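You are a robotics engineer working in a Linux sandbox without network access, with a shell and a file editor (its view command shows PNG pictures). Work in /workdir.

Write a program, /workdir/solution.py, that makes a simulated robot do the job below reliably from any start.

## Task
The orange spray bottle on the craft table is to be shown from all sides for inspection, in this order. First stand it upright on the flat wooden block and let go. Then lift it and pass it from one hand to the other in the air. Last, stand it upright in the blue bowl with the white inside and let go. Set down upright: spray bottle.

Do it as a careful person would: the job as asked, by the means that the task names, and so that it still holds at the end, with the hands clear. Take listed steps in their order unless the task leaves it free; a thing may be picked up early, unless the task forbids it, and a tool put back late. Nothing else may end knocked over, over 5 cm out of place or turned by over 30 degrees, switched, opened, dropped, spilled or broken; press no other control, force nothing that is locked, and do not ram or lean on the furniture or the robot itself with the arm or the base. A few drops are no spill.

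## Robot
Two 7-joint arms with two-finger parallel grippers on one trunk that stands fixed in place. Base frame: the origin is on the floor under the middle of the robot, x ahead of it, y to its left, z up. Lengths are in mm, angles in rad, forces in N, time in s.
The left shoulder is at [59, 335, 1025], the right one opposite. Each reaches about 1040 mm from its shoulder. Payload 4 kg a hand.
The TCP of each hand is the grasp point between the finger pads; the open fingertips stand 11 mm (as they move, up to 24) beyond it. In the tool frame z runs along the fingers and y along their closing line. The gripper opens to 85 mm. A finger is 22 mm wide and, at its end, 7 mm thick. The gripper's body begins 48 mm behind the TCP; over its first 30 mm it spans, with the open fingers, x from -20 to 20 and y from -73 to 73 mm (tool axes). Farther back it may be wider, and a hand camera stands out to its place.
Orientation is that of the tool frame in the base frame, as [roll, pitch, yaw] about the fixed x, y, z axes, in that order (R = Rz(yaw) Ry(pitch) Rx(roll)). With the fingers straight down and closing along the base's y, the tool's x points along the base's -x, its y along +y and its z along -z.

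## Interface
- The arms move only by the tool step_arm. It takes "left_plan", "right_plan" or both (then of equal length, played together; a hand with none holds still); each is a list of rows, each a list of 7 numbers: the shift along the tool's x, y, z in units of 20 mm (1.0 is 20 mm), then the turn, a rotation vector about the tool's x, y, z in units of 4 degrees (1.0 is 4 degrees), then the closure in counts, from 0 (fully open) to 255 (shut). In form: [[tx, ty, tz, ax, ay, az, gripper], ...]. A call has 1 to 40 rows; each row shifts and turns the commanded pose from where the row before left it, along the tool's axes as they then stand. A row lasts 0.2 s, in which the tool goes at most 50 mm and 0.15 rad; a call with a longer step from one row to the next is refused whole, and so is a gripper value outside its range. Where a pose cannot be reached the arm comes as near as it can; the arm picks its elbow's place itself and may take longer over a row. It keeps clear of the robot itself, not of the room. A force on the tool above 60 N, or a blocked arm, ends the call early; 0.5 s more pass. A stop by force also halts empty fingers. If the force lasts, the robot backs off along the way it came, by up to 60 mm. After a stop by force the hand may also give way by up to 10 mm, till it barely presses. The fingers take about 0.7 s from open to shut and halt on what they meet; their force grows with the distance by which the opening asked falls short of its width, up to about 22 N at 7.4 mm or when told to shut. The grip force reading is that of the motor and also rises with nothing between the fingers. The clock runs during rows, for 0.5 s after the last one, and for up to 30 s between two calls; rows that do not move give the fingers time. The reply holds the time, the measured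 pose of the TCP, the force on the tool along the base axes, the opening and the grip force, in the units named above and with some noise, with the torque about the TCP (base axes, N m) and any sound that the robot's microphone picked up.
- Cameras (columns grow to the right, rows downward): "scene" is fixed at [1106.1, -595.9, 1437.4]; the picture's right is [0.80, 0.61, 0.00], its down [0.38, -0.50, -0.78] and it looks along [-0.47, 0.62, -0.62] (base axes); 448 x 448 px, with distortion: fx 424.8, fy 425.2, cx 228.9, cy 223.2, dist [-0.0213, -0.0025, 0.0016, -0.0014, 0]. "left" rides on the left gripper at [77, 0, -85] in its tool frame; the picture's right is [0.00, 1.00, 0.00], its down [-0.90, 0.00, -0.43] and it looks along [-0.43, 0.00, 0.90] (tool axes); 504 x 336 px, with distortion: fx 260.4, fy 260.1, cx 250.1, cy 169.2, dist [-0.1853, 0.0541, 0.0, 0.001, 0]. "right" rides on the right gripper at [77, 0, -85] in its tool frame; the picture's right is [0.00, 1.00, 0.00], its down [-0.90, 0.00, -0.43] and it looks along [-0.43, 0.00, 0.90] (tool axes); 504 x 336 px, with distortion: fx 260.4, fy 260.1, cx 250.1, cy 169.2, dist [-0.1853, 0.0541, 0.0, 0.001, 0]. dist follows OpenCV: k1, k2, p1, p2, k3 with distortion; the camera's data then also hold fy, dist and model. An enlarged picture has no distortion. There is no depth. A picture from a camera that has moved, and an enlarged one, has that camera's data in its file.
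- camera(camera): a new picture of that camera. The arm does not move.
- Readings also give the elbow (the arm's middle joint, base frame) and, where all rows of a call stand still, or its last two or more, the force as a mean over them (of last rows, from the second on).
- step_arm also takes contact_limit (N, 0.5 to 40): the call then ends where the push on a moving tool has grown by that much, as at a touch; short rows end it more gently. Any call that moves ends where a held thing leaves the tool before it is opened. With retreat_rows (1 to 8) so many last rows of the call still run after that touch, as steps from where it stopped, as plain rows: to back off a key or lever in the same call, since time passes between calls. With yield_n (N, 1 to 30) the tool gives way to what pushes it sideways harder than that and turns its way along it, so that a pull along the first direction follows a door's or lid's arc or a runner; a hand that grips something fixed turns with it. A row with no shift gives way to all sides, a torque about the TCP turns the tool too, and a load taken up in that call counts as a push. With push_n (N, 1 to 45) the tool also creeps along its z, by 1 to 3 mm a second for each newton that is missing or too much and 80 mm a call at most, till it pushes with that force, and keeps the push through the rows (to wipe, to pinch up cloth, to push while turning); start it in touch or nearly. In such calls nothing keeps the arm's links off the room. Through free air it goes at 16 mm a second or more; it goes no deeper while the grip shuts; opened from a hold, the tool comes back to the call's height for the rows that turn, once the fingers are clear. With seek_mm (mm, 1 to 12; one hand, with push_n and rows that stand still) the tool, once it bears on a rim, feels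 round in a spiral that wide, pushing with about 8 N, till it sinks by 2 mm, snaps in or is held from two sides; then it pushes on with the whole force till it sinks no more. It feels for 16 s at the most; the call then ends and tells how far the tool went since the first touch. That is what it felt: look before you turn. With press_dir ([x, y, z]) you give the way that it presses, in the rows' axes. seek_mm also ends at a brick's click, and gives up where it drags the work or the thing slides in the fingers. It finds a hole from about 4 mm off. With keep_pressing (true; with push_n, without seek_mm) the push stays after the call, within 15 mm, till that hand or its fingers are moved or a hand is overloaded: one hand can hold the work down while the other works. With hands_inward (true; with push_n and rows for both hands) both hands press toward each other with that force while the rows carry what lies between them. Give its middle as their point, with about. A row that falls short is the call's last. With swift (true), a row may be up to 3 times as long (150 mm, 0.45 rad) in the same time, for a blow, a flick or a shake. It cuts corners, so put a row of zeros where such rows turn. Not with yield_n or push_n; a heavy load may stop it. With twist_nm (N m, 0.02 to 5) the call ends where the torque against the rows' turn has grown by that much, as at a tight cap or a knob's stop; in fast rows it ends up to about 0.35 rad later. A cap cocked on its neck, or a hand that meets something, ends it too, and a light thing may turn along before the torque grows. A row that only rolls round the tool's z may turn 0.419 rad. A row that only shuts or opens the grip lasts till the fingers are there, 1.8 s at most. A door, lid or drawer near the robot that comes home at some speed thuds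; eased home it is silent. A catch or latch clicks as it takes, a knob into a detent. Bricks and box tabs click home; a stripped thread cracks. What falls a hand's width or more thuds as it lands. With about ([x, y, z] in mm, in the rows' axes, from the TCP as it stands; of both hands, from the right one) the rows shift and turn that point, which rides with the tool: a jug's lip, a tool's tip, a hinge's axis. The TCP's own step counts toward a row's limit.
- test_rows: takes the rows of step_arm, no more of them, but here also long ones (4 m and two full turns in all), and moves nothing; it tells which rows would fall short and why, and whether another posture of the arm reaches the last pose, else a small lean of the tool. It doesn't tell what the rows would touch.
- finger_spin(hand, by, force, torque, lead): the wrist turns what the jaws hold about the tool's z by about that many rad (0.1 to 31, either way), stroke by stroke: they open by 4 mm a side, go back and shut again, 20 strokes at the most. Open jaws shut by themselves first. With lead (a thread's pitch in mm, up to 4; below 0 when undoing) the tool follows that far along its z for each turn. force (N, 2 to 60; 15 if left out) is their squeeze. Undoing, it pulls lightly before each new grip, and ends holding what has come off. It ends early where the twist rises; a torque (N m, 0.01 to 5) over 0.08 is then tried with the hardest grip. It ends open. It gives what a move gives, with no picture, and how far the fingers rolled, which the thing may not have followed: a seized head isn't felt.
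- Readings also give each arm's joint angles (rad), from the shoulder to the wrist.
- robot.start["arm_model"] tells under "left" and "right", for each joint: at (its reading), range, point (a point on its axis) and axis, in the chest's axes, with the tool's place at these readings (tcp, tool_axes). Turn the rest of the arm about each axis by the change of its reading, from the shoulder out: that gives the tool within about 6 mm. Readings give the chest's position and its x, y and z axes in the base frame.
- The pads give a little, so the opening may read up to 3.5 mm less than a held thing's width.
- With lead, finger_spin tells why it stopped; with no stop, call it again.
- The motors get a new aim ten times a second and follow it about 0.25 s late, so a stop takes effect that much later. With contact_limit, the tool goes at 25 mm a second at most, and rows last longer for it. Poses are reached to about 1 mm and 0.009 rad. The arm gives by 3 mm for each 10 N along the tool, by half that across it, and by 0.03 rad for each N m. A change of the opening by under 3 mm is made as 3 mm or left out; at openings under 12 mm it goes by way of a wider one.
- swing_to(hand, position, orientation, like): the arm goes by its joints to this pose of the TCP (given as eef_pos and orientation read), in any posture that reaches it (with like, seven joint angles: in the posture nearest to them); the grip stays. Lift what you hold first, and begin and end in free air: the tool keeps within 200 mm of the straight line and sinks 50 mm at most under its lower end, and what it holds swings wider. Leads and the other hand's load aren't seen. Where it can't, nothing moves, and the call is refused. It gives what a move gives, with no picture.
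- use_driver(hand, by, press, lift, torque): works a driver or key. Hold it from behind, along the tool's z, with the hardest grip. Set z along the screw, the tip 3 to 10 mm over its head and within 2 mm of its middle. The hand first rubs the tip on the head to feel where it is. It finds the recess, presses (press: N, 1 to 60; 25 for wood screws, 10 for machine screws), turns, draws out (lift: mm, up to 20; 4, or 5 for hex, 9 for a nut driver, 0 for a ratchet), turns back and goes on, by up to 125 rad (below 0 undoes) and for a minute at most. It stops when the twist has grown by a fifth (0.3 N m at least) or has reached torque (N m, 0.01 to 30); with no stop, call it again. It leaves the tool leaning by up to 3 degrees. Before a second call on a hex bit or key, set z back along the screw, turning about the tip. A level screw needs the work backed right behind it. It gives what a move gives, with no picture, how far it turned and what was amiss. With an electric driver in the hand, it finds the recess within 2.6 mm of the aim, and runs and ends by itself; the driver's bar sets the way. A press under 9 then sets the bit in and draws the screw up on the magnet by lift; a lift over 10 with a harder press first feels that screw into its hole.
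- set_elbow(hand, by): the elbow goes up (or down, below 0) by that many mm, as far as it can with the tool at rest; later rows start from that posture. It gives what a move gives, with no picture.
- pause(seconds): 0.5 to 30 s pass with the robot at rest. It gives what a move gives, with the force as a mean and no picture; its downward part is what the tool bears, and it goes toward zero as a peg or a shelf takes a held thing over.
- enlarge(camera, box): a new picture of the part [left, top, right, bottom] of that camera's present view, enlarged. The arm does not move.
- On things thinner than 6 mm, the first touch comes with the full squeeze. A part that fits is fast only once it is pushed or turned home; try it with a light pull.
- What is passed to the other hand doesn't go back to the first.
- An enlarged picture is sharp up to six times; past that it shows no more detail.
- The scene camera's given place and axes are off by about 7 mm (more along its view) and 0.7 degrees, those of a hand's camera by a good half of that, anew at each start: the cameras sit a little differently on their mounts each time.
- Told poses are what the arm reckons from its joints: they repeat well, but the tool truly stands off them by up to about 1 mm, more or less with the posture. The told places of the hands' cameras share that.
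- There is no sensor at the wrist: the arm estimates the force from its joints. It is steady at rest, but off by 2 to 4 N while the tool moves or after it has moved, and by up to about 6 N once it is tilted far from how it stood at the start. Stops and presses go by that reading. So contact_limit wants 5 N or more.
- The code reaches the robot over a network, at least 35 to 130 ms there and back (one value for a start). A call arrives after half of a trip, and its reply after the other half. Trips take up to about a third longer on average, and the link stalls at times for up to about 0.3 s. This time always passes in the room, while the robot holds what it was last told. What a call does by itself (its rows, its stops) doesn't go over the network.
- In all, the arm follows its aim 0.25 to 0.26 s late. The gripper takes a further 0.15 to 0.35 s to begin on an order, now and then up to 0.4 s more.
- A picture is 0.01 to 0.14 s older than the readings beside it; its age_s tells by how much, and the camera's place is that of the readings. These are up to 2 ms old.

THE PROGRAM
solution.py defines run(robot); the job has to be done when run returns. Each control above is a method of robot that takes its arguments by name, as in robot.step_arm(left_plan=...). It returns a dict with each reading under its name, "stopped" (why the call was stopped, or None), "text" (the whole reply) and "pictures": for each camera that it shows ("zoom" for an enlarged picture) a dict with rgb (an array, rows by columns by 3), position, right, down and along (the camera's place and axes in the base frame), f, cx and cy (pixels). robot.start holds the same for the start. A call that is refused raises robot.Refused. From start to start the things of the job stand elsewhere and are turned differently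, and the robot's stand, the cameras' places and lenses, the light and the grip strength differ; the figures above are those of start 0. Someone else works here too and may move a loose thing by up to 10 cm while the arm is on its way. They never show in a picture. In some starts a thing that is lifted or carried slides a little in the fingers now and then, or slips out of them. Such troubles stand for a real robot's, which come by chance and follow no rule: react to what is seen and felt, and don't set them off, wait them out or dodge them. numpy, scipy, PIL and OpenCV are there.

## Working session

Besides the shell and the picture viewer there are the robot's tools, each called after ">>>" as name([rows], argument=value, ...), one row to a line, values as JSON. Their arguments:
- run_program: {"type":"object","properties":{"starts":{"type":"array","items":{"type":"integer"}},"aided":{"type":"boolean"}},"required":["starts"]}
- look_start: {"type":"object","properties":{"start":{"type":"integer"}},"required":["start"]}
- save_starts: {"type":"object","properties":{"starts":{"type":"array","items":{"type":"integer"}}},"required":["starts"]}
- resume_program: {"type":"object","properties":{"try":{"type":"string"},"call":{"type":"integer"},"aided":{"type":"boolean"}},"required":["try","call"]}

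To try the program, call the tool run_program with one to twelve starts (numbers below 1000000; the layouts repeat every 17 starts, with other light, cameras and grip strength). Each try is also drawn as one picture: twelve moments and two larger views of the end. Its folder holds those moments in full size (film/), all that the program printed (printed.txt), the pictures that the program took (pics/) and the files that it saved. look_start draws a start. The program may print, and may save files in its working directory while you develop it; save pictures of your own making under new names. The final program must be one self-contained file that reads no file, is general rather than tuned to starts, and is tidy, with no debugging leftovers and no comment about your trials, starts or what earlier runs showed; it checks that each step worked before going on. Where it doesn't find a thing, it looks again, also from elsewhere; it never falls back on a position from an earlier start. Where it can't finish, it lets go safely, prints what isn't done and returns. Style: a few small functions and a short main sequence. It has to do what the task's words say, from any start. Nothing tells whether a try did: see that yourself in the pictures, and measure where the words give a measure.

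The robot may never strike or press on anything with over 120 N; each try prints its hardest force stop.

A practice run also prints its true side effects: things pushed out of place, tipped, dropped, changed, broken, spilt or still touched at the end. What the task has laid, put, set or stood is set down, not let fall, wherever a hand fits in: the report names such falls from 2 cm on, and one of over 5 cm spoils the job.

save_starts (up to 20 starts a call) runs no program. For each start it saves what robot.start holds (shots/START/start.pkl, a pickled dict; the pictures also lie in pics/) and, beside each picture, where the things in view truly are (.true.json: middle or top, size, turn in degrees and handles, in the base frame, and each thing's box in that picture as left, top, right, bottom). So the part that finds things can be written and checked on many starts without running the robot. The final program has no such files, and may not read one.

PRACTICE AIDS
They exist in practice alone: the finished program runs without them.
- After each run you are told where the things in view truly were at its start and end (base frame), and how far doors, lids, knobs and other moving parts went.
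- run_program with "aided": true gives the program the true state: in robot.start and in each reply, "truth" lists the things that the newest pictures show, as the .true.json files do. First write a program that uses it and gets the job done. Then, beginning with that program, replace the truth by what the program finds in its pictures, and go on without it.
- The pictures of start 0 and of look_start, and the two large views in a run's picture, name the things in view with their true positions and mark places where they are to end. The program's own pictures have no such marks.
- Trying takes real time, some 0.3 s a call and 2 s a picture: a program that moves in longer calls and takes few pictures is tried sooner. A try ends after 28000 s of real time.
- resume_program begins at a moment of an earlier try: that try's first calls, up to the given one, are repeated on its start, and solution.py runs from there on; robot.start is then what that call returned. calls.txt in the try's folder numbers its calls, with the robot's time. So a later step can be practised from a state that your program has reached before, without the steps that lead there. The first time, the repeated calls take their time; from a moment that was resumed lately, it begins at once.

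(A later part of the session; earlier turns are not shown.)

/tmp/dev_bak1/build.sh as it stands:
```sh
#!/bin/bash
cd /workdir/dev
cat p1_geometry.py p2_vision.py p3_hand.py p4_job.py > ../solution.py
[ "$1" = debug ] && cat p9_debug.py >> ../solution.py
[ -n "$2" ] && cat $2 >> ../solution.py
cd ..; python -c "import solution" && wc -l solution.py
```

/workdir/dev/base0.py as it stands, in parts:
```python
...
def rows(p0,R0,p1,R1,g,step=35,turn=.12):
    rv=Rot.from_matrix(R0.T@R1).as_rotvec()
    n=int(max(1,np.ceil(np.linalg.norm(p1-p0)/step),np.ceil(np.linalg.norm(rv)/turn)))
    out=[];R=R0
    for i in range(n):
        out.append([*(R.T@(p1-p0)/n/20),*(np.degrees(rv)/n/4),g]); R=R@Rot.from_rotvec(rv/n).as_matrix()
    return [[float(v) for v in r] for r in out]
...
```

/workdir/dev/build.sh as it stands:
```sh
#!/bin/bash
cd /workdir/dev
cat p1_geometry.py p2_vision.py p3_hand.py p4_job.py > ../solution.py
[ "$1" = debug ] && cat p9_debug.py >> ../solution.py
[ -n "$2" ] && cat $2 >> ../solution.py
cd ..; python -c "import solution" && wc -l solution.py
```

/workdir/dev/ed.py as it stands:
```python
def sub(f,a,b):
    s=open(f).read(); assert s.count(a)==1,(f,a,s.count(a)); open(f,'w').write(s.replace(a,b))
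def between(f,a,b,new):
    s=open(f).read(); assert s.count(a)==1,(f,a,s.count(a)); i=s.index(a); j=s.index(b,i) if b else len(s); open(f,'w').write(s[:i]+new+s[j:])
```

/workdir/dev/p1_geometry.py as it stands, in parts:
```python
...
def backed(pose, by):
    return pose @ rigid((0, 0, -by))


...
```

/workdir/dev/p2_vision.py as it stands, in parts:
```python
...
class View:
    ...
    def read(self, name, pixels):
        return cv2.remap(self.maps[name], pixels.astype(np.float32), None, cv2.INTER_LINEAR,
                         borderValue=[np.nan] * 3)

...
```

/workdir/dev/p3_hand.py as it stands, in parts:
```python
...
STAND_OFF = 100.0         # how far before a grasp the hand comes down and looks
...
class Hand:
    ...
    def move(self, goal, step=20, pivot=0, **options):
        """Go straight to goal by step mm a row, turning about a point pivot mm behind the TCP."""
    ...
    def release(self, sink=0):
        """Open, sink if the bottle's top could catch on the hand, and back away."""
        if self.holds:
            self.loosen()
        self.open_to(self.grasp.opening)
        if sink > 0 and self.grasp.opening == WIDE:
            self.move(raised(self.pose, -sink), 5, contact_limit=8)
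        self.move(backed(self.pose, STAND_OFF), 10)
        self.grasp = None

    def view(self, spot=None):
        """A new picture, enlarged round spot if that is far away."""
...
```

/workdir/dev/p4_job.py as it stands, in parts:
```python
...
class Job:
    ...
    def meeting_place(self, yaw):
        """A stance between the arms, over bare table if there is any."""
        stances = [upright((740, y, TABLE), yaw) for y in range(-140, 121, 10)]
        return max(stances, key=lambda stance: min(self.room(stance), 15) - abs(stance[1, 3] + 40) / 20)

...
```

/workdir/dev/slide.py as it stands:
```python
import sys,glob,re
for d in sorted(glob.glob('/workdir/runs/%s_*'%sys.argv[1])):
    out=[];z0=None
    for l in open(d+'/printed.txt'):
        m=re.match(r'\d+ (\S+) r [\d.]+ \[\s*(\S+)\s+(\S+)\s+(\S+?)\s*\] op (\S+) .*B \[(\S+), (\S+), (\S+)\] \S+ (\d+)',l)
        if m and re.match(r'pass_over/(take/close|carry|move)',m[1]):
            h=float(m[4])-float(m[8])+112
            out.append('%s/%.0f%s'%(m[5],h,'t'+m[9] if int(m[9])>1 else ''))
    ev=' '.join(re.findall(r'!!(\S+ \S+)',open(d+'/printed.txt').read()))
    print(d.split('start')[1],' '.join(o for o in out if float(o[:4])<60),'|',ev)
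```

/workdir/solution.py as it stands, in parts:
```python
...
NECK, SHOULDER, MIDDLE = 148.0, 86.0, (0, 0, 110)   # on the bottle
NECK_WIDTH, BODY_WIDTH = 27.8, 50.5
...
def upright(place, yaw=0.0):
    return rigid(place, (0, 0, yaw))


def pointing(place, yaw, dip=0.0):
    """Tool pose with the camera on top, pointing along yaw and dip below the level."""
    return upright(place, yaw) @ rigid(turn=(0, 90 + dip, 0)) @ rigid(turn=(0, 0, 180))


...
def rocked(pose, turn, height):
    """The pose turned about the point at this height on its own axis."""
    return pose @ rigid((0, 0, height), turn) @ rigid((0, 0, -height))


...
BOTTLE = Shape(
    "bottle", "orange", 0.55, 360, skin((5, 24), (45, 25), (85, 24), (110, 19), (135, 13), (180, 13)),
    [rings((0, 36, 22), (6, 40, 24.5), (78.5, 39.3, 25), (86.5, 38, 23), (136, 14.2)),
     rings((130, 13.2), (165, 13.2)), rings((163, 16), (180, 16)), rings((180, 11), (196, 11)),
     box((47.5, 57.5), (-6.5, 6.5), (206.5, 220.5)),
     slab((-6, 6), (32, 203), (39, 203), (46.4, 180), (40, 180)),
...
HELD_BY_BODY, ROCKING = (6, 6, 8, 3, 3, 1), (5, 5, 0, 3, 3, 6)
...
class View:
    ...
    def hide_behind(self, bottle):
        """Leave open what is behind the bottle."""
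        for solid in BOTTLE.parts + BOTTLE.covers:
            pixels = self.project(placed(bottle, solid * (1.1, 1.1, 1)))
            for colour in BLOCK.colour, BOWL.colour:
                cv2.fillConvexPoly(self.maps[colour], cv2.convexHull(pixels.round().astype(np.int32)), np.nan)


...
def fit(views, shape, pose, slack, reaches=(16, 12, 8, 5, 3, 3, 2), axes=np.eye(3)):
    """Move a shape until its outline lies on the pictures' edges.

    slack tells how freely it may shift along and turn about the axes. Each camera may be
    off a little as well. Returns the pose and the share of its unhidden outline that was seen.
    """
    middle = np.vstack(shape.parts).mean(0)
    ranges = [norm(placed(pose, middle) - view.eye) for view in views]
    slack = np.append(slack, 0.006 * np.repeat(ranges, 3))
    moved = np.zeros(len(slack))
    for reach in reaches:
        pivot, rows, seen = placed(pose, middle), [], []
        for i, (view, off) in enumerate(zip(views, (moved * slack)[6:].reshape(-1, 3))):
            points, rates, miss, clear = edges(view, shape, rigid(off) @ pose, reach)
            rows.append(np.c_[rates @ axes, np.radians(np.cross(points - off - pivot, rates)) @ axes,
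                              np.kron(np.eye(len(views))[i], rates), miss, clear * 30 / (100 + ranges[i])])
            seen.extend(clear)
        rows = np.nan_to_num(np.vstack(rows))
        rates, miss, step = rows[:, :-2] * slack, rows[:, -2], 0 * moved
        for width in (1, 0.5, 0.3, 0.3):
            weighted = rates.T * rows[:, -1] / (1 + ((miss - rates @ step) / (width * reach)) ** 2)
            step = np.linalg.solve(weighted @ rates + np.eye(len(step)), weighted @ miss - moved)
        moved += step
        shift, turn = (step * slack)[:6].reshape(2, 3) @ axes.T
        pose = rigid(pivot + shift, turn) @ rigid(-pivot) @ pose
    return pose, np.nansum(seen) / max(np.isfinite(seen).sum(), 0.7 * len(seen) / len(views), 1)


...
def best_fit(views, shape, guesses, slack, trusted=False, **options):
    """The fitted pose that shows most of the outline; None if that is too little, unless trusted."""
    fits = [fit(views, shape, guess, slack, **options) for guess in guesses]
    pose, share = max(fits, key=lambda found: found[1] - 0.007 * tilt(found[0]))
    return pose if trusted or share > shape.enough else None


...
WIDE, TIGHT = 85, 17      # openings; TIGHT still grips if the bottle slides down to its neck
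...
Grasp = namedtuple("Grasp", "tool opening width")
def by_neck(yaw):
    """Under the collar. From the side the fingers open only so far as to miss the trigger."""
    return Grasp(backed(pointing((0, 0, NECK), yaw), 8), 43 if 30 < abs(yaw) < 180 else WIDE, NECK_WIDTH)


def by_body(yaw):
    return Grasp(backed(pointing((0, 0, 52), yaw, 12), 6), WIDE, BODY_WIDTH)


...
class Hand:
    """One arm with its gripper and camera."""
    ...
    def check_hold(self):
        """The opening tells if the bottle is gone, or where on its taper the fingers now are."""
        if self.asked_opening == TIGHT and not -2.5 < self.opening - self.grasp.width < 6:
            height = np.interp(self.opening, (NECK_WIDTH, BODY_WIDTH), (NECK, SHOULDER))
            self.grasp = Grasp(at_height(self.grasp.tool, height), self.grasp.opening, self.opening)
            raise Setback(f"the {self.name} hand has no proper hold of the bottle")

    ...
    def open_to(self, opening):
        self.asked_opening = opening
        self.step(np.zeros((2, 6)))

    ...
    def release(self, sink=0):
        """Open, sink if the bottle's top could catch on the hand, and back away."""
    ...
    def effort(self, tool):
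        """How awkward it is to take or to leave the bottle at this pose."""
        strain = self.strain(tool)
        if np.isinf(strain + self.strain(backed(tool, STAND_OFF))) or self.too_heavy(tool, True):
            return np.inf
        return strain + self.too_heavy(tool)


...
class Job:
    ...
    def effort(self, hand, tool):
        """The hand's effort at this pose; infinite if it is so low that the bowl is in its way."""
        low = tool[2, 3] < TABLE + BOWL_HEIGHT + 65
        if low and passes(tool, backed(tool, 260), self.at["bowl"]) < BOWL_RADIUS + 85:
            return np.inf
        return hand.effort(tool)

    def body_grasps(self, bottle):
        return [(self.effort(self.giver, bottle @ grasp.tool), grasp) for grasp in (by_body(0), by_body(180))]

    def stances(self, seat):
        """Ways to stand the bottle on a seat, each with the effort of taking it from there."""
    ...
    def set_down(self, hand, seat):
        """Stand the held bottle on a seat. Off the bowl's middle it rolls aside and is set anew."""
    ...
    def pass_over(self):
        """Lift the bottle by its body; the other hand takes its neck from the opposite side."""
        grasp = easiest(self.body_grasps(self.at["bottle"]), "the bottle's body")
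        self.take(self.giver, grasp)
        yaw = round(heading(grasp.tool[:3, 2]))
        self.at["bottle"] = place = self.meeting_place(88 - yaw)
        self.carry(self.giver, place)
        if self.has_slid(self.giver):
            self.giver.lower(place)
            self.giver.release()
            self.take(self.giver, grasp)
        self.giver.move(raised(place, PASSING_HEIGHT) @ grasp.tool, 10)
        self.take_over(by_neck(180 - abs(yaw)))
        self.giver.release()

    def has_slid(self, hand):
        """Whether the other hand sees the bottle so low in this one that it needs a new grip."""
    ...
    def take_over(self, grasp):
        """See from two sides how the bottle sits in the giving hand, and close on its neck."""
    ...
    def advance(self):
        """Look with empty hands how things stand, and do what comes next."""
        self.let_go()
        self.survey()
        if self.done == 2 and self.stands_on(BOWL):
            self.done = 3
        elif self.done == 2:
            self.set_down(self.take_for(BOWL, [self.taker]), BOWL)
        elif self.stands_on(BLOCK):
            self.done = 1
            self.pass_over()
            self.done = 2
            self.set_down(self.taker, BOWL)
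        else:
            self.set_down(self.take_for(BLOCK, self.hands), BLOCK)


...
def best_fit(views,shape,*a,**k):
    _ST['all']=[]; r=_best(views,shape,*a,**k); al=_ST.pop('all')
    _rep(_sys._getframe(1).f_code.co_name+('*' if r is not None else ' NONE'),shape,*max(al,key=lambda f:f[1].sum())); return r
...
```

>>> run_program(starts=[226,227,228,229,230,231,232,233,235,236,203,225], aided=true)

```text
start 226: the program ran to its end; ended at 218 s after 119 calls; force stops 0; side effects: none; picture: runs/032_start226/film.png
truly, at the start (base frame, mm): small spray bottle middle [899.0, 58.0, 872.0], turned 13.0 degrees; wooden base middle [801.0, -283.0, 767.0], turned -126.0 degrees; cereal bowl middle [878.0, 373.0, 794.0], turned 32.0 degrees
truly, at the end (base frame, mm): small spray bottle middle [886.0, 371.0, 883.0], turned 169.0 degrees; wooden base middle [801.0, -283.0, 767.0], turned -126.0 degrees; cereal bowl middle [878.0, 373.0, 794.0], turned 32.0 degrees; small spray bottle trigger middle [916.0, 366.0, 951.0], turned to -0.0 degrees (shut 0.0, open 20.0)
truly, parts that move: small spray bottle trigger turns from 0 (shut) to 20 (open) degrees: -0 at the start, -0 to -0 on the way, -0 at the end; stapler top turns from -9 (shut) to -140 (open) degrees: -8.8 at the start, -8.8 to -8.8 on the way, -8.8 at the end; staple magazine turns from -7 (shut) to 2 (open) degrees: -6.6 at the start, -6.6 to -6.6 on the way, -6.6 at the end

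start 227: the program ran to its end; ended at 177 s after 100 calls; force stops 0; side effects: none; picture: runs/032_start227/film.png
truly, at the start (base frame, mm): small spray bottle middle [715.0, 101.0, 872.0], turned -87.0 degrees; wooden base middle [793.0, -81.0, 767.0], turned -4.0 degrees; cereal bowl middle [784.0, 352.0, 794.0], turned 28.0 degrees; small spray bottle trigger middle [713.0, 132.0, 940.0], turned to -0.0 degrees (shut 0.0, open 20.0)
truly, at the end (base frame, mm): small spray bottle middle [775.0, 350.0, 883.0], turned -6.0 degrees; wooden base middle [793.0, -81.0, 767.0], turned -4.0 degrees; cereal bowl middle [784.0, 352.0, 794.0], turned 28.0 degrees; small spray bottle trigger middle [743.0, 352.0, 951.0], turned to -0.0 degrees (shut 0.0, open 20.0)
truly, parts that move: small spray bottle trigger turns from 0 (shut) to 20 (open) degrees: -0 at the start, -0 to -0 on the way, -0 at the end; stapler top turns from -9 (shut) to -140 (open) degrees: -8.8 at the start, -8.8 to -8.8 on the way, -8.8 at the end; staple magazine turns from -7 (shut) to 2 (open) degrees: -6.6 at the start, -6.6 to -6.6 on the way, -6.6 at the end

start 228: the program ran to its end; ended at 213 s after 126 calls; force stops 0; side effects: none; picture: runs/032_start228/film.png
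truly, at the start (base frame, mm): small spray bottle middle [794.0, 108.0, 872.0], turned 13.0 degrees; wooden base middle [736.0, -8.0, 767.0], turned -161.0 degrees; cereal bowl middle [697.0, 312.0, 794.0], turned 16.0 degrees
truly, at the end (base frame, mm): small spray bottle middle [707.0, 311.0, 883.0], turned 149.0 degrees; wooden base middle [736.0, -8.0, 767.0], turned -161.0 degrees; cereal bowl middle [697.0, 312.0, 794.0], turned 16.0 degrees; small spray bottle trigger middle [735.0, 297.0, 951.0], turned to -0.0 degrees (shut 0.0, open 20.0); small paper ring middle [1041.0, 183.0, 781.0], its own corners [[1047.0, 155.0, 762.0], [1034.0, 157.0, 760.0], [1039.0, 211.0, 760.0], [1052.0, 210.0, 762.0]], 34% lying open
truly, parts that move: small spray bottle trigger turns from 0 (shut) to 20 (open) degrees: -0 at the start, -0 to -0 on the way, -0 at the end; stapler top turns from -9 (shut) to -140 (open) degrees: -8.8 at the start, -8.8 to -8.8 on the way, -8.8 at the end; staple magazine turns from -7 (shut) to 2 (open) degrees: -6.6 at the start, -6.6 to -6.6 on the way, -6.6 at the end

start 229: the program ran to its end; ended at 314 s after 178 calls; force stops 0; side effects: none; picture: runs/032_start229/film.png
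truly, at the start (base frame, mm): small spray bottle middle [882.0, 35.0, 872.0], turned 180.0 degrees; wooden base middle [744.0, -233.0, 767.0], turned -9.0 degrees; cereal bowl middle [841.0, 268.0, 794.0], turned -99.0 degrees
truly, at the end (base frame, mm): small spray bottle middle [831.0, 268.0, 883.0], turned -18.0 degrees; wooden base middle [744.0, -233.0, 767.0], turned -9.0 degrees; cereal bowl middle [841.0, 268.0, 794.0], turned -99.0 degrees; small spray bottle trigger middle [799.0, 275.0, 950.0], turned to -0.0 degrees (shut 0.0, open 20.0)
truly, parts that move: small spray bottle trigger turns from 0 (shut) to 20 (open) degrees: -0 at the start, -0 to -0 on the way, -0 at the end; stapler top turns from -9 (shut) to -140 (open) degrees: -8.8 at the start, -8.8 to -8.8 on the way, -8.8 at the end; staple magazine turns from -7 (shut) to 2 (open) degrees: -6.6 at the start, -6.6 to -6.6 on the way, -6.6 at the end

start 230: the program ran to its end; ended at 188 s after 99 calls; force stops 0; side effects: none; picture: runs/032_start230/film.png
truly, at the start (base frame, mm): small spray bottle middle [724.0, 12.0, 872.0], turned 90.0 degrees; wooden base middle [886.0, -175.0, 767.0], turned 72.0 degrees; cereal bowl middle [869.0, 473.0, 794.0], turned 70.0 degrees; small spray bottle trigger middle [724.0, -18.0, 940.0], turned to -0.0 degrees (shut 0.0, open 20.0)
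truly, at the end (base frame, mm): small spray bottle middle [877.0, 471.0, 883.0], turned 174.0 degrees; wooden base middle [886.0, -175.0, 767.0], turned 72.0 degrees; cereal bowl middle [869.0, 473.0, 794.0], turned 70.0 degrees; small spray bottle trigger middle [907.0, 467.0, 951.0], turned to -0.0 degrees (shut 0.0, open 20.0)
truly, parts that move: small spray bottle trigger turns from 0 (shut) to 20 (open) degrees: -0 at the start, -0 to -0 on the way, -0 at the end; stapler top turns from -9 (shut) to -140 (open) degrees: -8.8 at the start, -8.8 to -8.8 on the way, -8.8 at the end; staple magazine turns from -7 (shut) to 2 (open) degrees: -6.6 at the start, -6.6 to -6.6 on the way, -6.6 at the end

start 231: the program ran to its end; ended at 206 s after 117 calls; force stops 0; side effects: none; picture: runs/032_start231/film.png
truly, at the start (base frame, mm): small spray bottle middle [845.0, 92.0, 872.0], turned 136.0 degrees; wooden base middle [765.0, -297.0, 767.0], turned -111.0 degrees; cereal bowl middle [706.0, 411.0, 794.0], turned 86.0 degrees
truly, at the end (base frame, mm): small spray bottle middle [714.0, 407.0, 883.0], turned 167.0 degrees; wooden base middle [765.0, -297.0, 767.0], turned -111.0 degrees; cereal bowl middle [706.0, 411.0, 794.0], turned 86.0 degrees; small spray bottle trigger middle [744.0, 397.0, 951.0], turned to -0.0 degrees (shut 0.0, open 20.0)
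truly, parts that move: small spray bottle trigger turns from 0 (shut) to 20 (open) degrees: -0 at the start, -0 to -0 on the way, -0 at the end; stapler top turns from -9 (shut) to -140 (open) degrees: -8.8 at the start, -8.8 to -8.8 on the way, -8.8 at the end; staple magazine turns from -7 (shut) to 2 (open) degrees: -6.6 at the start, -6.6 to -6.6 on the way, -6.6 at the end

start 232: the program ran to its end; ended at 193 s after 115 calls; force stops 0; side effects: none; picture: runs/032_start232/film.png
truly, at the start (base frame, mm): small spray bottle middle [920.0, 3.0, 872.0], turned -92.0 degrees; wooden base middle [887.0, -142.0, 767.0], turned -43.0 degrees; cereal bowl middle [749.0, 84.0, 794.0], turned -79.0 degrees
truly, at the end (base frame, mm): small spray bottle middle [742.0, 89.0, 883.0], turned -25.0 degrees; wooden base middle [887.0, -142.0, 767.0], turned -43.0 degrees; cereal bowl middle [749.0, 84.0, 794.0], turned -79.0 degrees; small spray bottle trigger middle [715.0, 103.0, 951.0], turned to -0.0 degrees (shut 0.0, open 20.0)
truly, parts that move: small spray bottle trigger turns from 0 (shut) to 20 (open) degrees: -0 at the start, -0 to -0 on the way, -0 at the end; stapler top turns from -9 (shut) to -140 (open) degrees: -8.8 at the start, -8.8 to -8.8 on the way, -8.8 at the end; staple magazine turns from -7 (shut) to 2 (open) degrees: -6.6 at the start, -6.6 to -6.6 on the way, -6.6 at the end

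start 233: the program ran to its end; ended at 200 s after 116 calls; force stops 0; side effects: none; picture: runs/032_start233/film.png
truly, at the start (base frame, mm): small spray bottle middle [856.0, 78.0, 872.0], turned -39.0 degrees; wooden base middle [721.0, -173.0, 767.0], turned -102.0 degrees; cereal bowl middle [774.0, 380.0, 794.0], turned 121.0 degrees
truly, at the end (base frame, mm): small spray bottle middle [765.0, 378.0, 883.0], turned -9.0 degrees; wooden base middle [721.0, -173.0, 767.0], turned -102.0 degrees; cereal bowl middle [774.0, 380.0, 794.0], turned 121.0 degrees; small spray bottle trigger middle [735.0, 380.0, 951.0], turned to -0.0 degrees (shut 0.0, open 20.0)
truly, parts that move: small spray bottle trigger turns from 0 (shut) to 20 (open) degrees: -0 at the start, -0 to -0 on the way, -0 at the end; stapler top turns from -9 (shut) to -140 (open) degrees: -8.8 at the start, -8.8 to -8.8 on the way, -8.8 at the end; staple magazine turns from -7 (shut) to 2 (open) degrees: -6.6 at the start, -6.6 to -6.6 on the way, -6.6 at the end

start 235: the program ran to its end; ended at 202 s after 117 calls; force stops 0; side effects: none; picture: runs/032_start235/film.png
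truly, at the start (base frame, mm): small spray bottle middle [888.0, -94.0, 872.0], turned -31.0 degrees; wooden base middle [723.0, -267.0, 767.0], turned 97.0 degrees; cereal bowl middle [755.0, 72.0, 794.0], turned 38.0 degrees
truly, at the end (base frame, mm): small spray bottle middle [746.0, 74.0, 883.0], turned -27.0 degrees; wooden base middle [723.0, -267.0, 767.0], turned 97.0 degrees; cereal bowl middle [755.0, 72.0, 794.0], turned 38.0 degrees
truly, parts that move: small spray bottle trigger turns from 0 (shut) to 20 (open) degrees: -0 at the start, -0 to -0 on the way, -0 at the end; stapler top turns from -9 (shut) to -140 (open) degrees: -8.8 at the start, -8.8 to -8.8 on the way, -8.8 at the end; staple magazine turns from -7 (shut) to 2 (open) degrees: -6.6 at the start, -6.6 to -6.6 on the way, -6.6 at the end

start 236: the program ran to its end; ended at 201 s after 117 calls; force stops 0; side effects: none; picture: runs/032_start236/film.png
truly, at the start (base frame, mm): small spray bottle middle [778.0, 55.0, 872.0], turned -16.0 degrees; wooden base middle [826.0, -262.0, 767.0], turned 88.0 degrees; cereal bowl middle [853.0, 228.0, 794.0], turned -54.0 degrees; small spray bottle trigger middle [748.0, 63.0, 940.0], turned to -0.0 degrees (shut 0.0, open 20.0)
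truly, at the end (base frame, mm): small spray bottle middle [862.0, 225.0, 883.0], turned 165.0 degrees; wooden base middle [826.0, -262.0, 767.0], turned 88.0 degrees; cereal bowl middle [853.0, 228.0, 794.0], turned -54.0 degrees
truly, parts that move: small spray bottle trigger turns from 0 (shut) to 20 (open) degrees: -0 at the start, -0 to -0 on the way, -0 at the end; stapler top turns from -9 (shut) to -140 (open) degrees: -8.8 at the start, -8.8 to -8.8 on the way, -8.8 at the end; pupil of eye two turns from 0 (shut) to 360 (open) degrees: 0 at the start, 0 to 0 on the way, 0 at the end; staple magazine turns from -7 (shut) to 2 (open) degrees: -6.6 at the start, -6.6 to -6.6 on the way, -6.6 at the end

start 203: the program ran to its end; ended at 235 s after 132 calls; force stops 0; side effects: none; picture: runs/032_start203/film.png
truly, at the start (base frame, mm): small spray bottle middle [855.0, -1.0, 872.0], turned 132.0 degrees; wooden base middle [885.0, -215.0, 767.0], turned -156.0 degrees; cereal bowl middle [822.0, 295.0, 794.0], turned 116.0 degrees
truly, at the end (base frame, mm): small spray bottle middle [814.0, 298.0, 883.0], turned -22.0 degrees; wooden base middle [885.0, -215.0, 767.0], turned -156.0 degrees; cereal bowl middle [822.0, 295.0, 794.0], turned 116.0 degrees; small spray bottle trigger middle [785.0, 309.0, 951.0], turned to -0.0 degrees (shut 0.0, open 20.0)
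truly, parts that move: small spray bottle trigger turns from 0 (shut) to 20 (open) degrees: -0 at the start, -0 to -0 on the way, -0 at the end; stapler top turns from -9 (shut) to -140 (open) degrees: -8.8 at the start, -8.8 to -8.8 on the way, -8.8 at the end; staple magazine turns from -7 (shut) to 2 (open) degrees: -6.6 at the start, -6.6 to -6.6 on the way, -6.6 at the end

start 225: the program ran to its end; ended at 188 s after 101 calls; force stops 0; side effects: none; picture: runs/032_start225/film.png
truly, at the start (base frame, mm): small spray bottle middle [805.0, 65.0, 872.0], turned 36.0 degrees; wooden base middle [919.0, -153.0, 767.0], turned 131.0 degrees; cereal bowl middle [925.0, 509.0, 794.0], turned 35.0 degrees; small spray bottle trigger middle [780.0, 47.0, 940.0], turned to -0.0 degrees (shut 0.0, open 20.0)
truly, at the end (base frame, mm): small spray bottle middle [935.0, 508.0, 883.0], turned -170.0 degrees; wooden base middle [919.0, -153.0, 767.0], turned 131.0 degrees; cereal bowl middle [925.0, 509.0, 794.0], turned 35.0 degrees; small spray bottle trigger middle [966.0, 512.0, 950.0], turned to -0.0 degrees (shut 0.0, open 20.0)
truly, parts that move: small spray bottle trigger turns from 0 (shut) to 20 (open) degrees: -0 at the start, -0 to -0 on the way, -0 at the end; stapler top turns from -9 (shut) to -140 (open) degrees: -8.8 at the start, -8.8 to -8.8 on the way, -8.8 at the end; staple magazine turns from -7 (shut) to 2 (open) degrees: -6.6 at the start, -6.6 to -6.6 on the way, -6.6 at the end
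```

```bash
cd /workdir; python3 dev/slide.py 032; grep -h '# has_slid' runs/032_*/printed.txt | sed -E 's/.*tilt ([0-9.]+) share/\1/;s/ +/ /g'; n=$(grep -n -m1 SETBACK runs/032_start229/printed.txt | cut -d: -f1); sed -n "$((n-3)),$((n+10))p" runs/032_start229/printed.txt | sed -E 's/el \[[^]]*\] q \[[^]]*\]//; s/\.0//g;s/ +/ /g' | cut -c1-130
```

```text
203 50.9/54 50.9/53 50.9/54 50.9/54 | LEANS+1 7 LEANS+1 7 FREE 0
225 50.7/54 50.7/54 50.7/57 50.7/56 | FREE 2
226 50.9/53 50.5/75 50.2/82 50.9/54 50.9/53 | REGRIP now FREE 1
227 50.8/54 50.8/54 50.8/60 50.8/60t2 | FREE 2
228 50.8/53 50.8/53 50.8/52 50.8/53 | LEANS-1 6 FREE 2 SETBACK the SETBACK the SETBACK the SETBACK the SETBACK the SETBACK the SETBACK the
229 50.8/53 50.8/53 50.0/88 50.8/54 32.5/157 50.8/53 50.8/53 50.8/52 50.8/53 | REGRIP now SETBACK the FREE 3
230 50.8/53 50.8/53 50.8/53 50.8/53 | FREE 1
231 50.7/53 50.7/52 50.7/52 50.7/53 | LEANS-1 7 FREE 2
232 50.7/53 50.7/53 50.7/53 50.7/52 | LEANS+1 7 FREE 1
233 50.8/54 50.8/54 50.8/54 50.8/54 | LEANS+1 6 FREE 2
235 50.8/53 50.8/52 50.8/52 50.8/52 | LEANS-1 6 FREE 2
236 50.9/55 50.9/55 50.9/54 50.9/55 | LEANS-1 4 FREE 1
0.9 0.91 err [ 3. -3.9 -9.4] yaw -0.2 truetilt 1
0.7 0.90 err [ 1.4 -5.5 -4.3] yaw -0.8 truetilt 1
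0.6 0.84 err [-1.6 -0.9 -1.4] yaw 1.1 truetilt 1
0.7 0.89 err [ 0.4 -2.7 -3.7] yaw -0.2 truetilt 1
0.7 0.91 err [ 0.6 -3.2 -5.5] yaw -0.1 truetilt 1
1.4 0.83 err [-4.1 14.3 11.7] yaw 3.0 truetilt 0
1.0 0.93 err [ 0.5 -3.3 -9.6] yaw 0.3 truetilt 1
0.4 0.90 err [ 0.7 -2.9 -5.7] yaw 1.1 truetilt 1
0.6 0.91 err [ 4.9 -0.7 -4.5] yaw 1.0 truetilt 1
0.7 0.90 err [ 1.3 -3.7 -11.8] yaw -0.2 truetilt 1
0.5 0.93 err [ 1.6 2.2 -1. ] yaw 0.0 truetilt 1
0.7 0.93 err [ 3.7 2.7 -2.7] yaw 1.7 truetilt 0
0.7 0.88 err [ 0.6 2.2 -1.2] yaw 2.9 truetilt 1
70 pass_over/take/close/open_to/step r 129.1 [737. -58. 814.] op 63.2 F [-2. 0. 0.] B [740, -45, 872] -95 0 
71 pass_over/take/close/open_to/step r 130.6 [737. -58. 814.] op 50.8 F [-1. -0. 0.] B [738, -45, 872] -94 0 
72 pass_over/move/step r 133.4 [739. -46. 918.] op 32.5 F [-3. -0. -0.] B [739, -34, 873] -93 1 STOP stopped in row 11 (right hand
 !!SETBACK the right hand has no proper hold of the bottle
the right hand has no proper hold of the bottle
73 let_go/put_by/lower/move/step r 135.1 [739. -46. 918.] op 32.5 F [-2. 0. -0.] B [739, -34, 873] -93 1 STOP stopped in row 5 (ri
74 let_go/release/loosen/open_to/step r 136.5 [739. -46. 918.] op 40 F [-2. 0. -1.] B [736, -34, 872] -93 0 
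75 let_go/release/loosen/move/step r 137.8 [739. -46. 911.] op 40 F [-1. 0. -1.] B [736, -34, 872] -93 0 
76 let_go/release/open_to/step r 139.4 [739. -46. 911.] op 85.2 F [-2. 0. -1.] B [736, -34, 872] -93 0 
77 let_go/release/move/step r 142.1 [739. -46. 864.] op 85.2 F [-1. 0. -0.] B [736, -34, 872] -93 0 
78 let_go/release/move/step r 144.8 [ 736. -144. 884.] op 85.2 F [-2. 1. -1.] B [736, -34, 872] -93 0 
79 survey/find/park/travel/move/step r 147 [ 736. -144. 1090.] op 85.2 F [-2. -1. -1.] B [736, -34, 872] -93 0 
80 survey/find/park/travel/move/step r 151.4 [ 560. -500. 1090.] op 85.2 F [-3. -1. -0.] B [736, -34, 872] -93 0 
81 survey/find/park/raise_elbow r 153.4 [ 560. -500. 1090.] op 85.2 F [-2. 0. -2.] B [736, -34, 872] -93 0 
```

```bash
cd /workdir; n=$(grep -n -m1 FREE runs/032_start228/printed.txt | cut -d: -f1); sed -n "$((n-3)),$((n+14))p" runs/032_start228/printed.txt | grep -v '^the' | sed -E 's/\.0//g;s/ +/ /g' | cut -c1-330; tail -4 runs/032_start228/printed.txt | cut -c1-200
```

```text
105 set_down/try_stand/try_stand/open_to/step l 189.8 [692. 316. 911.] op 53.6 F [ 1. -4. -4.] el [380. 194. 788.] q [ 0.4 2.2 1.8 2. -0.6 -1.9 -2. ] B [707, 311, 883] 149 2 
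106 set_down/try_stand/try_stand/open_to/step l 191.3 [692. 316. 911.] op 62.4 F [ 1. -4. -4.] el [380. 194. 788.] q [ 0.4 2.2 1.8 2. -0.6 -1.9 -2. ] B [707, 311, 883] 149 2 
 # try_stand* bottle [703. 315.4 770.5] yaw -29 tilt 1.7 share 0.74 err [ 1.1 -1.3 -0.1] yaw 2 truetilt 2
 !!FREE 2 (-0.4)
109 set_down/release/open_to/step l 193.2 [692. 316. 911.] op 85.2 F [ 1. -4. -4.] el [380. 194. 788.] q [ 0.4 2.2 1.8 2. -0.6 -1.9 -2. ] B [707, 311, 883] 149 2 
110 set_down/release/move/step l 194.6 [692. 316. 896.] op 85.2 F [ 1. -3. -4.] el [374. 193. 780.] q [ 0.5 2.2 1.8 2. -0.6 -1.9 -2. ] B [707, 311, 883] 149 2 
111 set_down/release/move/step l 196.7 [644. 344. 898.] op 85.2 F [ 2. -4. -2.] el [379. 219. 774.] q [ 0.4 2.2 1.8 2.1 -0.7 -2.1 -2.1] B [707, 311, 883] 149 2 
 !!SETBACK the left arm fell short (None)
112 let_go/release/open_to/step l 197.7 [644. 344. 898.] op 85.2 F [ 2. -4. -2.] el [380. 219. 774.] q [ 0.4 2.2 1.8 2.1 -0.7 -2.1 -2.1] B [707, 311, 883] 149 2 
113 let_go/release/move/step l 200.3 [645. 344. 871.] op 85.2 F [ 2. -3. -4.] el [373. 207. 772.] q [ 0.4 2.2 1.7 2.1 -0.7 -2.1 -2. ] B [707, 311, 883] 149 2 
114 let_go/release/move/step l 201.9 [646. 343. 871.] op 85.2 F [ 1. -3. -3.] el [373. 207. 772.] q [ 0.4 2.2 1.7 2.1 -0.7 -2.1 -2. ] B [707, 311, 883] 149 2 
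 !!SETBACK the left arm fell short (None)
115 let_go/release/open_to/step l 203 [646. 343. 870.] op 85.2 F [ 1. -2. -3.] el [373. 207. 772.] q [ 0.4 2.2 1.7 2.1 -0.7 -2.1 -2. ] B [707, 311, 883] 149 2 
116 let_go/release/move/step l 203.8 [646. 343. 869.] op 85.2 F [ 1. -3. -4.] el [373. 207. 771.] q [ 0.4 2.2 1.7 2.1 -0.7 -2. -2. ] B [707, 311, 883] 149 2 
117 let_go/release/move/step l 204.7 [645. 345. 869.] op 85.2 F [ 1. -4. -3.] el [373. 208. 771.] q [ 0.4 2.2 1.7 2.1 -0.7 -2.1 -2. ] B [707, 311, 883] 149 2 
 !!SETBACK the left arm fell short (None)
the left arm fell short (None)
Not done: standing it in the bowl
END done 2 real 260 cpu 7
                                                                                                                                                                                                        
```

View /workdir/runs/032_start228/film.png

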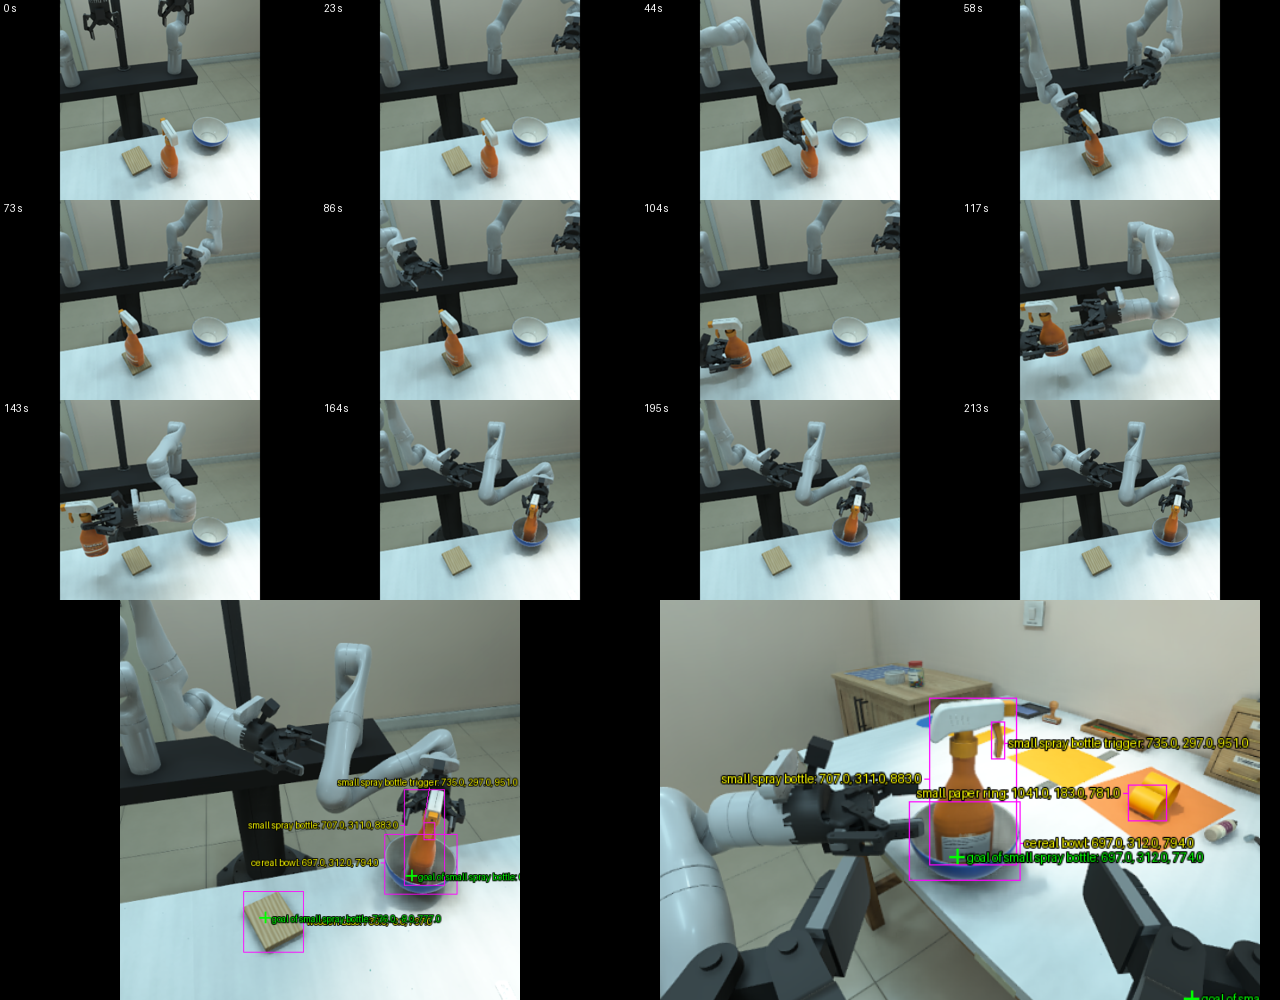

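```bash
cd /workdir; grep -E '^[0-9]+ .*(take_over|bring_over/carry).* l ' runs/032_start228/printed.txt | sed -E 's/ op .* el / el /; s/ B .*//; s/ +/ /g;s/\. / /g' | cut -c1-130; for d in runs/032_* runs/029_*; do echo -n "$(basename $d) "; grep -E 'take_over/close.* l ' $d/printed.txt | tail -1 | sed -E 's/.* l [0-9.]+ //; s/ op .* el / el /; s/ q .*//' | tr -d '\n'; grep -E 'set_down/release/move.* l ' $d/printed.txt | tail -1 | sed -E 's/.* l [0-9.]+ / -> /; s/ op .* el / el /; s/ B .*//'; done | sed 's/ \+/ /g;s/\. / /g'
```

```text
59 pass_over/take_over/move/step l 111.2 [ 611 23 1013.] el [ 370 374 1306.] q [-0.1 0.8 -0.4 2.1 0.8 -1.2 0.1]
61 pass_over/take_over/move/step l 115.0 [ 743 -31 1013.] el [ 467 337 1133.] q [-0 1.3 -0.3 0.7 1.8 -1.4 -1.2]
63 pass_over/take_over/open_to/step l 116.3 [ 743 -31 1014.] el [ 466 337 1134.] q [-0 1.3 -0.3 0.7 1.8 -1.4 -1.2]
64 pass_over/take_over/move/step l 117.3 [ 745 -60 1013.] el [ 468 317 1125.] q [ 0 1.3 -0.3 0.6 1.8 -1.4 -1.2]
65 pass_over/take_over/move/step l 119.6 [ 742 -134 1012.] el [ 467 269 1113.] q [ 0.2 1.4 -0.3 0.5 1.8 -1.3 -1.3]
66 pass_over/take_over/close/open_to/step l 121.4 [ 741 -134 1011.] el [ 466 270 1117.] q [ 0.2 1.4 -0.3 0.6 1.8 -1.3 -1.3]
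67 pass_over/take_over/close/open_to/step l 122.9 [ 741 -134 1011.] el [ 466 270 1117.] q [ 0.2 1.4 -0.3 0.6 1.8 -1.3 -1.3]
75 set_down/bring_over/carry l 142.9 [ 741 -134 1010.] el [ 438 145 1001.] q [ 0.5 1.6 1.8 0.6 -0.2 -1.7 -1.7]
76 set_down/bring_over/carry/move/step l 143.9 [ 741 -134 1018.] el [ 438 145 1004.] q [ 0.5 1.6 1.8 0.6 -0.2 -1.7 -1.7]
77 set_down/bring_over/carry/move/step l 149.2 [ 692 316 1015.] el [430 216 861.] q [ 0.3 2 2 2 -0.5 -2.1 -2.2]
032_start203 [ 740 -34 1012.] el [ 466 333 1136.] -> [723 334 898.] el [ 395 511 1205.] q [-0.5 1.1 -0.2 2 0.8 -1.4 0.1]
032_start225 [ 740 -35 1006.] el [ 468 331 1129.] -> [823 504 900.] el [ 402 499 1202.] q [-0.4 1.1 -0.2 1.7 0.4 -1.2 0 ]
032_start226 [ 739 -33 1009.] el [ 467 333 1132.] -> [773 396 897.] el [ 399 507 1201.] q [-0.5 1.1 -0.2 1.8 0.6 -1.3 0.1]
032_start227 [ 741 48 1007.] el [ 464 380 1130.] -> [681 367 903.] el [ 405 488 1206.] q [-0.4 1.1 -0.2 2.2 0.5 -1.6 0.2]
032_start228 [ 741 -134 1011.] el [ 466 270 1117.] -> [644 344 898.] el [379 219 774.] q [ 0.4 2.2 1.8 2.1 -0.7 -2.1 -2.1]
032_start229 [ 738 -32 1011.] el [ 466 334 1136.] -> [737 303 893.] el [ 418 462 1202.] q [-0.3 1.1 -0.2 2 0.5 -1.4 0.2]
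032_start230 [ 742 -32 1013.] el [ 467 333 1130.] -> [761 485 897.] el [ 373 546 1204.] q [-0.6 1.1 -0.2 1.8 0.6 -1.3 0 ]
032_start231 [ 742 -33 1013.] el [ 467 329 1133.] -> [599 438 897.] el [ 344 588 1197.] q [-0.7 1.2 -0.1 2.3 0.9 -1.7 0.3]
032_start232 [ 740 -64 1009.] el [ 467 314 1131.] -> [652 128 901.] el [ 441 347 1202.] q [-0 1.1 -0.3 2.2 0.3 -1.6 0.3]
032_start233 [ 742 -34 1012.] el [ 467 330 1130.] -> [670 404 900.] el [ 374 537 1214.] q [-0.6 1.1 -0.2 2.1 0.7 -1.5 0.2]
032_start235 [ 741 -71 1012.] el [ 468 307 1125.] -> [658 123 898.] el [ 444 342 1197.] q [-0 1.2 -0.3 2.2 0.3 -1.6 0.3]
032_start236 [ 740 -35 1008.] el [ 467 330 1130.] -> [747 252 900.] el [ 432 396 1211.] q [-0.2 1.1 -0.2 2 0.3 -1.5 0.2]
029_start117 [747 -30 978.] el [ 475 333 1096.] -> [754 267 902.] el [ 422 449 1205.] q [-0.3 1.1 -0.3 1.9 0.5 -1.4 0.2]
029_start13 [744 -35 994.] el [ 471 330 1117.] -> [772 287 899.] el [ 418 462 1203.] q [-0.3 1.1 -0.2 1.9 0.6 -1.3 0.1]
029_start137 [ 747 -33 1000.] el [ 470 330 1121.] -> [703 335 906.] el [ 393 498 1219.] q [-0.5 1.1 -0.2 2.1 0.7 -1.4 0.2]
029_start141 [745 -34 998.] el [ 470 329 1120.] -> [773 385 898.] el [ 410 471 1210.] q [-0.4 1.1 -0.2 1.9 0.4 -1.4 0.1]
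029_start203 [747 -39 968.] el [ 476 325 1089.] -> [716 322 898.] el [ 414 470 1205.] q [-0.4 1.1 -0.2 2.1 0.5 -1.5 0.2]
029_start209 [ 746 -32 1000.] el [ 469 329 1122.] -> [772 383 901.] el [ 415 456 1212.] q [-0.3 1.1 -0.2 1.9 0.3 -1.4 0.1]
029_start220 [ 745 -35 1002.] el [ 470 330 1121.] -> [715 316 895.] el [ 422 456 1198.] q [-0.3 1.2 -0.2 2.1 0.4 -1.6 0.2]
029_start221 [746 -35 997.] el [ 471 330 1117.] -> [756 323 893.] el [ 408 493 1197.] q [-0.4 1.2 -0.2 1.9 0.7 -1.3 0.1]
029_start222 [746 -32 982.] el [ 472 330 1109.] -> [692 311 899.] el [ 428 419 1208.] q [-0.2 1.1 -0.2 2.2 0.2 -1.7 0.2]
029_start223 [747 -33 998.] el [ 471 327 1115.] -> [666 366 900.] el [ 380 530 1212.] q [-0.5 1.1 -0.2 2.1 0.8 -1.5 0.2]
029_start224 [744 -39 980.] el [ 473 328 1107.] -> [735 175 900.] el [ 433 421 1198.] q [-0.2 1.2 -0.3 1.9 0.6 -1.3 0.2]
029_start225 [742 -33 965.] el [ 475 331 1096.] -> [813 518 901.] el [ 382 537 1198.] q [-0.6 1.1 -0.2 1.6 0.6 -1.2 -0.1]
```

```bash
cd /workdir/dev; cat > /tmp/e.py <<'EOF'
import sys; sys.path.insert(0,'/workdir/dev')
from ed import *
g,v,h,j='p1_geometry.py','p2_vision.py','p3_hand.py','p4_job.py'
sub(j,'range(-140, 121, 10)','range(-100, 111, 10)')
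sub(j,'A stance between the arms, over bare table if there is any.','A stance that both arms reach with ease, over bare table if there is any.')
sub(h,'''        self.move(backed(self.pose, STAND_OFF), 10)
        self.grasp = None
''','''        self.grasp = None
        self.move(backed(self.pose, STAND_OFF), 10)
''')
EOF
python3 /tmp/e.py; cd ..; dev/build.sh; awk 'length>104{print FNR": "$0}' solution.py; python3 - <<'EOF'
import ast,re
s=open('/workdir/solution.py').read(); t=ast.parse(s)
names=set()
for n in ast.walk(t):
    if isinstance(n,(ast.FunctionDef,ast.ClassDef)): names.add(n.name)
    if isinstance(n,ast.Name) and isinstance(n.ctx,ast.Store): names.add(n.id)
    if isinstance(n,ast.alias): names.add(n.asname or n.name)
print('used once:',[n for n in names if len(re.findall(r'\b%s\b'%n,s))<2])
EOF
```

```text
847 solution.py
103:     patches = np.array([(profile[1:] + profile[:-1]) / 2, np.cross((0, 1, 0), np.diff(profile, axis=0))])
202:                 cv2.fillConvexPoly(self.maps[colour], cv2.convexHull(pixels.round().astype(np.int32)), np.nan)
273:                               np.kron(np.eye(len(views))[i], rates), miss, clear * 30 / (100 + ranges[i])])
346:     return Grasp(backed(pointing((0, 0, NECK), yaw), 8), 43 if 30 < abs(yaw) < 180 else WIDE, NECK_WIDTH)
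488:             corners = np.clip([centre - half, centre + half], 0, self.first_view.maps["dark"].shape[::-1])
490:                 reply = self.order("enlarge", camera=self.name, box=corners.astype(int).ravel().tolist())
500:             seen, share = fit([view], FINGERTIPS, self.pose, (20, 20, 20, 0, 0, 0), (12, 9, 6, 4, 3, 2, 1.5, 1))
510:         swing = np.arccos((UPPER_ARM ** 2 - FOREARM ** 2 + wrist @ wrist) / (2 * UPPER_ARM * norm(wrist)))
550:         self.hands = self.giver, self.taker = [Hand(robot, name, readings) for name in ("right", "left")]
616:         return [(self.effort(self.giver, bottle @ grasp.tool), grasp) for grasp in (by_body(0), by_body(180))]
625:                 worst = max(min(cost for cost, _ in self.body_grasps(stance @ upright(0, off))) for off in (-5, 5))
676:             cost = hand.effort(self.at["bottle"] @ grasp.tool) + 20 * hands.index(hand) + (grasp.opening < WIDE)
686:         gap = min(passes(backed(hand.pose, back), backed(tool, back), self.at["bowl"]) for back in (0, 120, 240))
711:         hand.bottle = best_fit([view], BOTTLE, slid(hand.bottle), HELD_BY_NECK, trusted=True, axes=hand.pose[:3, :3])
725:         bottle = best_fit(views, BOTTLE, [rocked(stance, (lean, 0, 0), 25) for lean in (0, -6, 6)], ROCKING, trusted=True)
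used once: ['run']
```

```bash
cd /workdir/dev; cat > /tmp/e.py <<'EOF'
import sys,glob; sys.path.insert(0,'/workdir/dev')
from ed import *
def any_(a,b):
    fs=[f for f in glob.glob('p[1-4]*.py') if a in open(f).read()]; assert len(fs)==1,(a,fs); sub(fs[0],a,b)
any_('''    patches = np.array([(profile[1:] + profile[:-1]) / 2, np.cross((0, 1, 0), np.diff(profile, axis=0))])
''','''    patches = (profile[1:] + profile[:-1]) / 2, np.cross((0, 1, 0), np.diff(profile, axis=0))
''')
any_('''solid * (1.1, 1.1, 1)))
''','''solid * (1.1, 1.1, 1))).round().astype(np.int32)
''')
any_('cv2.convexHull(pixels.round().astype(np.int32))','cv2.convexHull(pixels)')
any_('''            rows.append(np.c_[rates @ axes, np.radians(np.cross(points - off - pivot, rates)) @ axes,
                              np.kron(np.eye(len(views))[i], rates), miss, clear * 30 / (100 + ranges[i])])
''','''            turning = np.radians(np.cross(points - off - pivot, rates))
            rows.append(np.c_[rates @ axes, turning @ axes, np.kron(np.eye(len(views))[i], rates),
                              miss, clear * 30 / (100 + ranges[i])])
''')
any_('''    return Grasp(backed(pointing((0, 0, NECK), yaw), 8), 43 if 30 < abs(yaw) < 180 else WIDE, NECK_WIDTH)
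''','''    opening = 43 if 30 < abs(yaw) < 180 else WIDE
    return Grasp(backed(pointing((0, 0, NECK), yaw), 8), opening, NECK_WIDTH)
''')
any_('''            corners = np.clip([centre - half, centre + half], 0, self.first_view.maps["dark"].shape[::-1])
''','''            size = self.first_view.maps["dark"].shape[::-1]
            corners = np.clip([centre - half, centre + half], 0, size).astype(int)
''')
any_('corners.astype(int).ravel()','corners.ravel()')
any_('''(20, 20, 20, 0, 0, 0), (12, 9, 6, 4, 3, 2, 1.5, 1))''','''slack=(20, 20, 20, 0, 0, 0),
                              reaches=(12, 9, 6, 4, 3, 2, 1.5, 1))''')
any_('''        self.hands = self.giver, self.taker = [Hand(robot, name, readings) for name in ("right", "left")]
''','''        self.giver, self.taker = Hand(robot, "right", readings), Hand(robot, "left", readings)
        self.hands = [self.giver, self.taker]
''')
any_('''    def body_grasps(self, bottle):
        return [(self.effort(self.giver, bottle @ grasp.tool), grasp) for grasp in (by_body(0), by_body(180))]
''','''    def body_grasps(self, bottle):
        for grasp in by_body(0), by_body(180):
            yield self.effort(self.giver, bottle @ grasp.tool), grasp
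''')
any_('''                worst = max(min(cost for cost, _ in self.body_grasps(stance @ upright(0, off))) for off in (-5, 5))
''','''                worst = max(min(cost for cost, _ in self.body_grasps(stance @ upright(0, off)))
                            for off in (-5, 5))
''')
any_('''            cost = hand.effort(self.at["bottle"] @ grasp.tool) + 20 * hands.index(hand) + (grasp.opening < WIDE)
''','''            cost = 20 * hands.index(hand) + (grasp.opening < WIDE)
            cost += hand.effort(self.at["bottle"] @ grasp.tool)
''')
any_('''self.at["bowl"]) for back in (0, 120, 240))''','''self.at["bowl"])
                  for back in (0, 120, 240))''')
any_('''HELD_BY_NECK, trusted=True, axes''','''HELD_BY_NECK,
                               trusted=True, axes''')
any_('''        bottle = best_fit(views, BOTTLE, [rocked(stance, (lean, 0, 0), 25) for lean in (0, -6, 6)], ROCKING, trusted=True)
''','''        guesses = [rocked(stance, (lean, 0, 0), 25) for lean in (0, -6, 6)]
        bottle = best_fit(views, BOTTLE, guesses, ROCKING, trusted=True)
''')
any_('''        self.take_over(by_neck(180 - abs(yaw)))
        self.giver.release()
''','''        self.take_over(by_neck(180 - abs(yaw)))
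        self.giver.open_to(WIDE)
        self.taker.check_hold()
''')
any_('''            self.done = 2
            self.set_down(self.taker''','''            self.done = 2
            self.giver.release()
            self.set_down(self.taker''')
EOF
python3 /tmp/e.py; cd ..; dev/build.sh; awk 'length>104{print FNR": "$0}' solution.py; python3 -c "import solution"
```

```text
860 solution.py
514:         swing = np.arccos((UPPER_ARM ** 2 - FOREARM ** 2 + wrist @ wrist) / (2 * UPPER_ARM * norm(wrist)))
```

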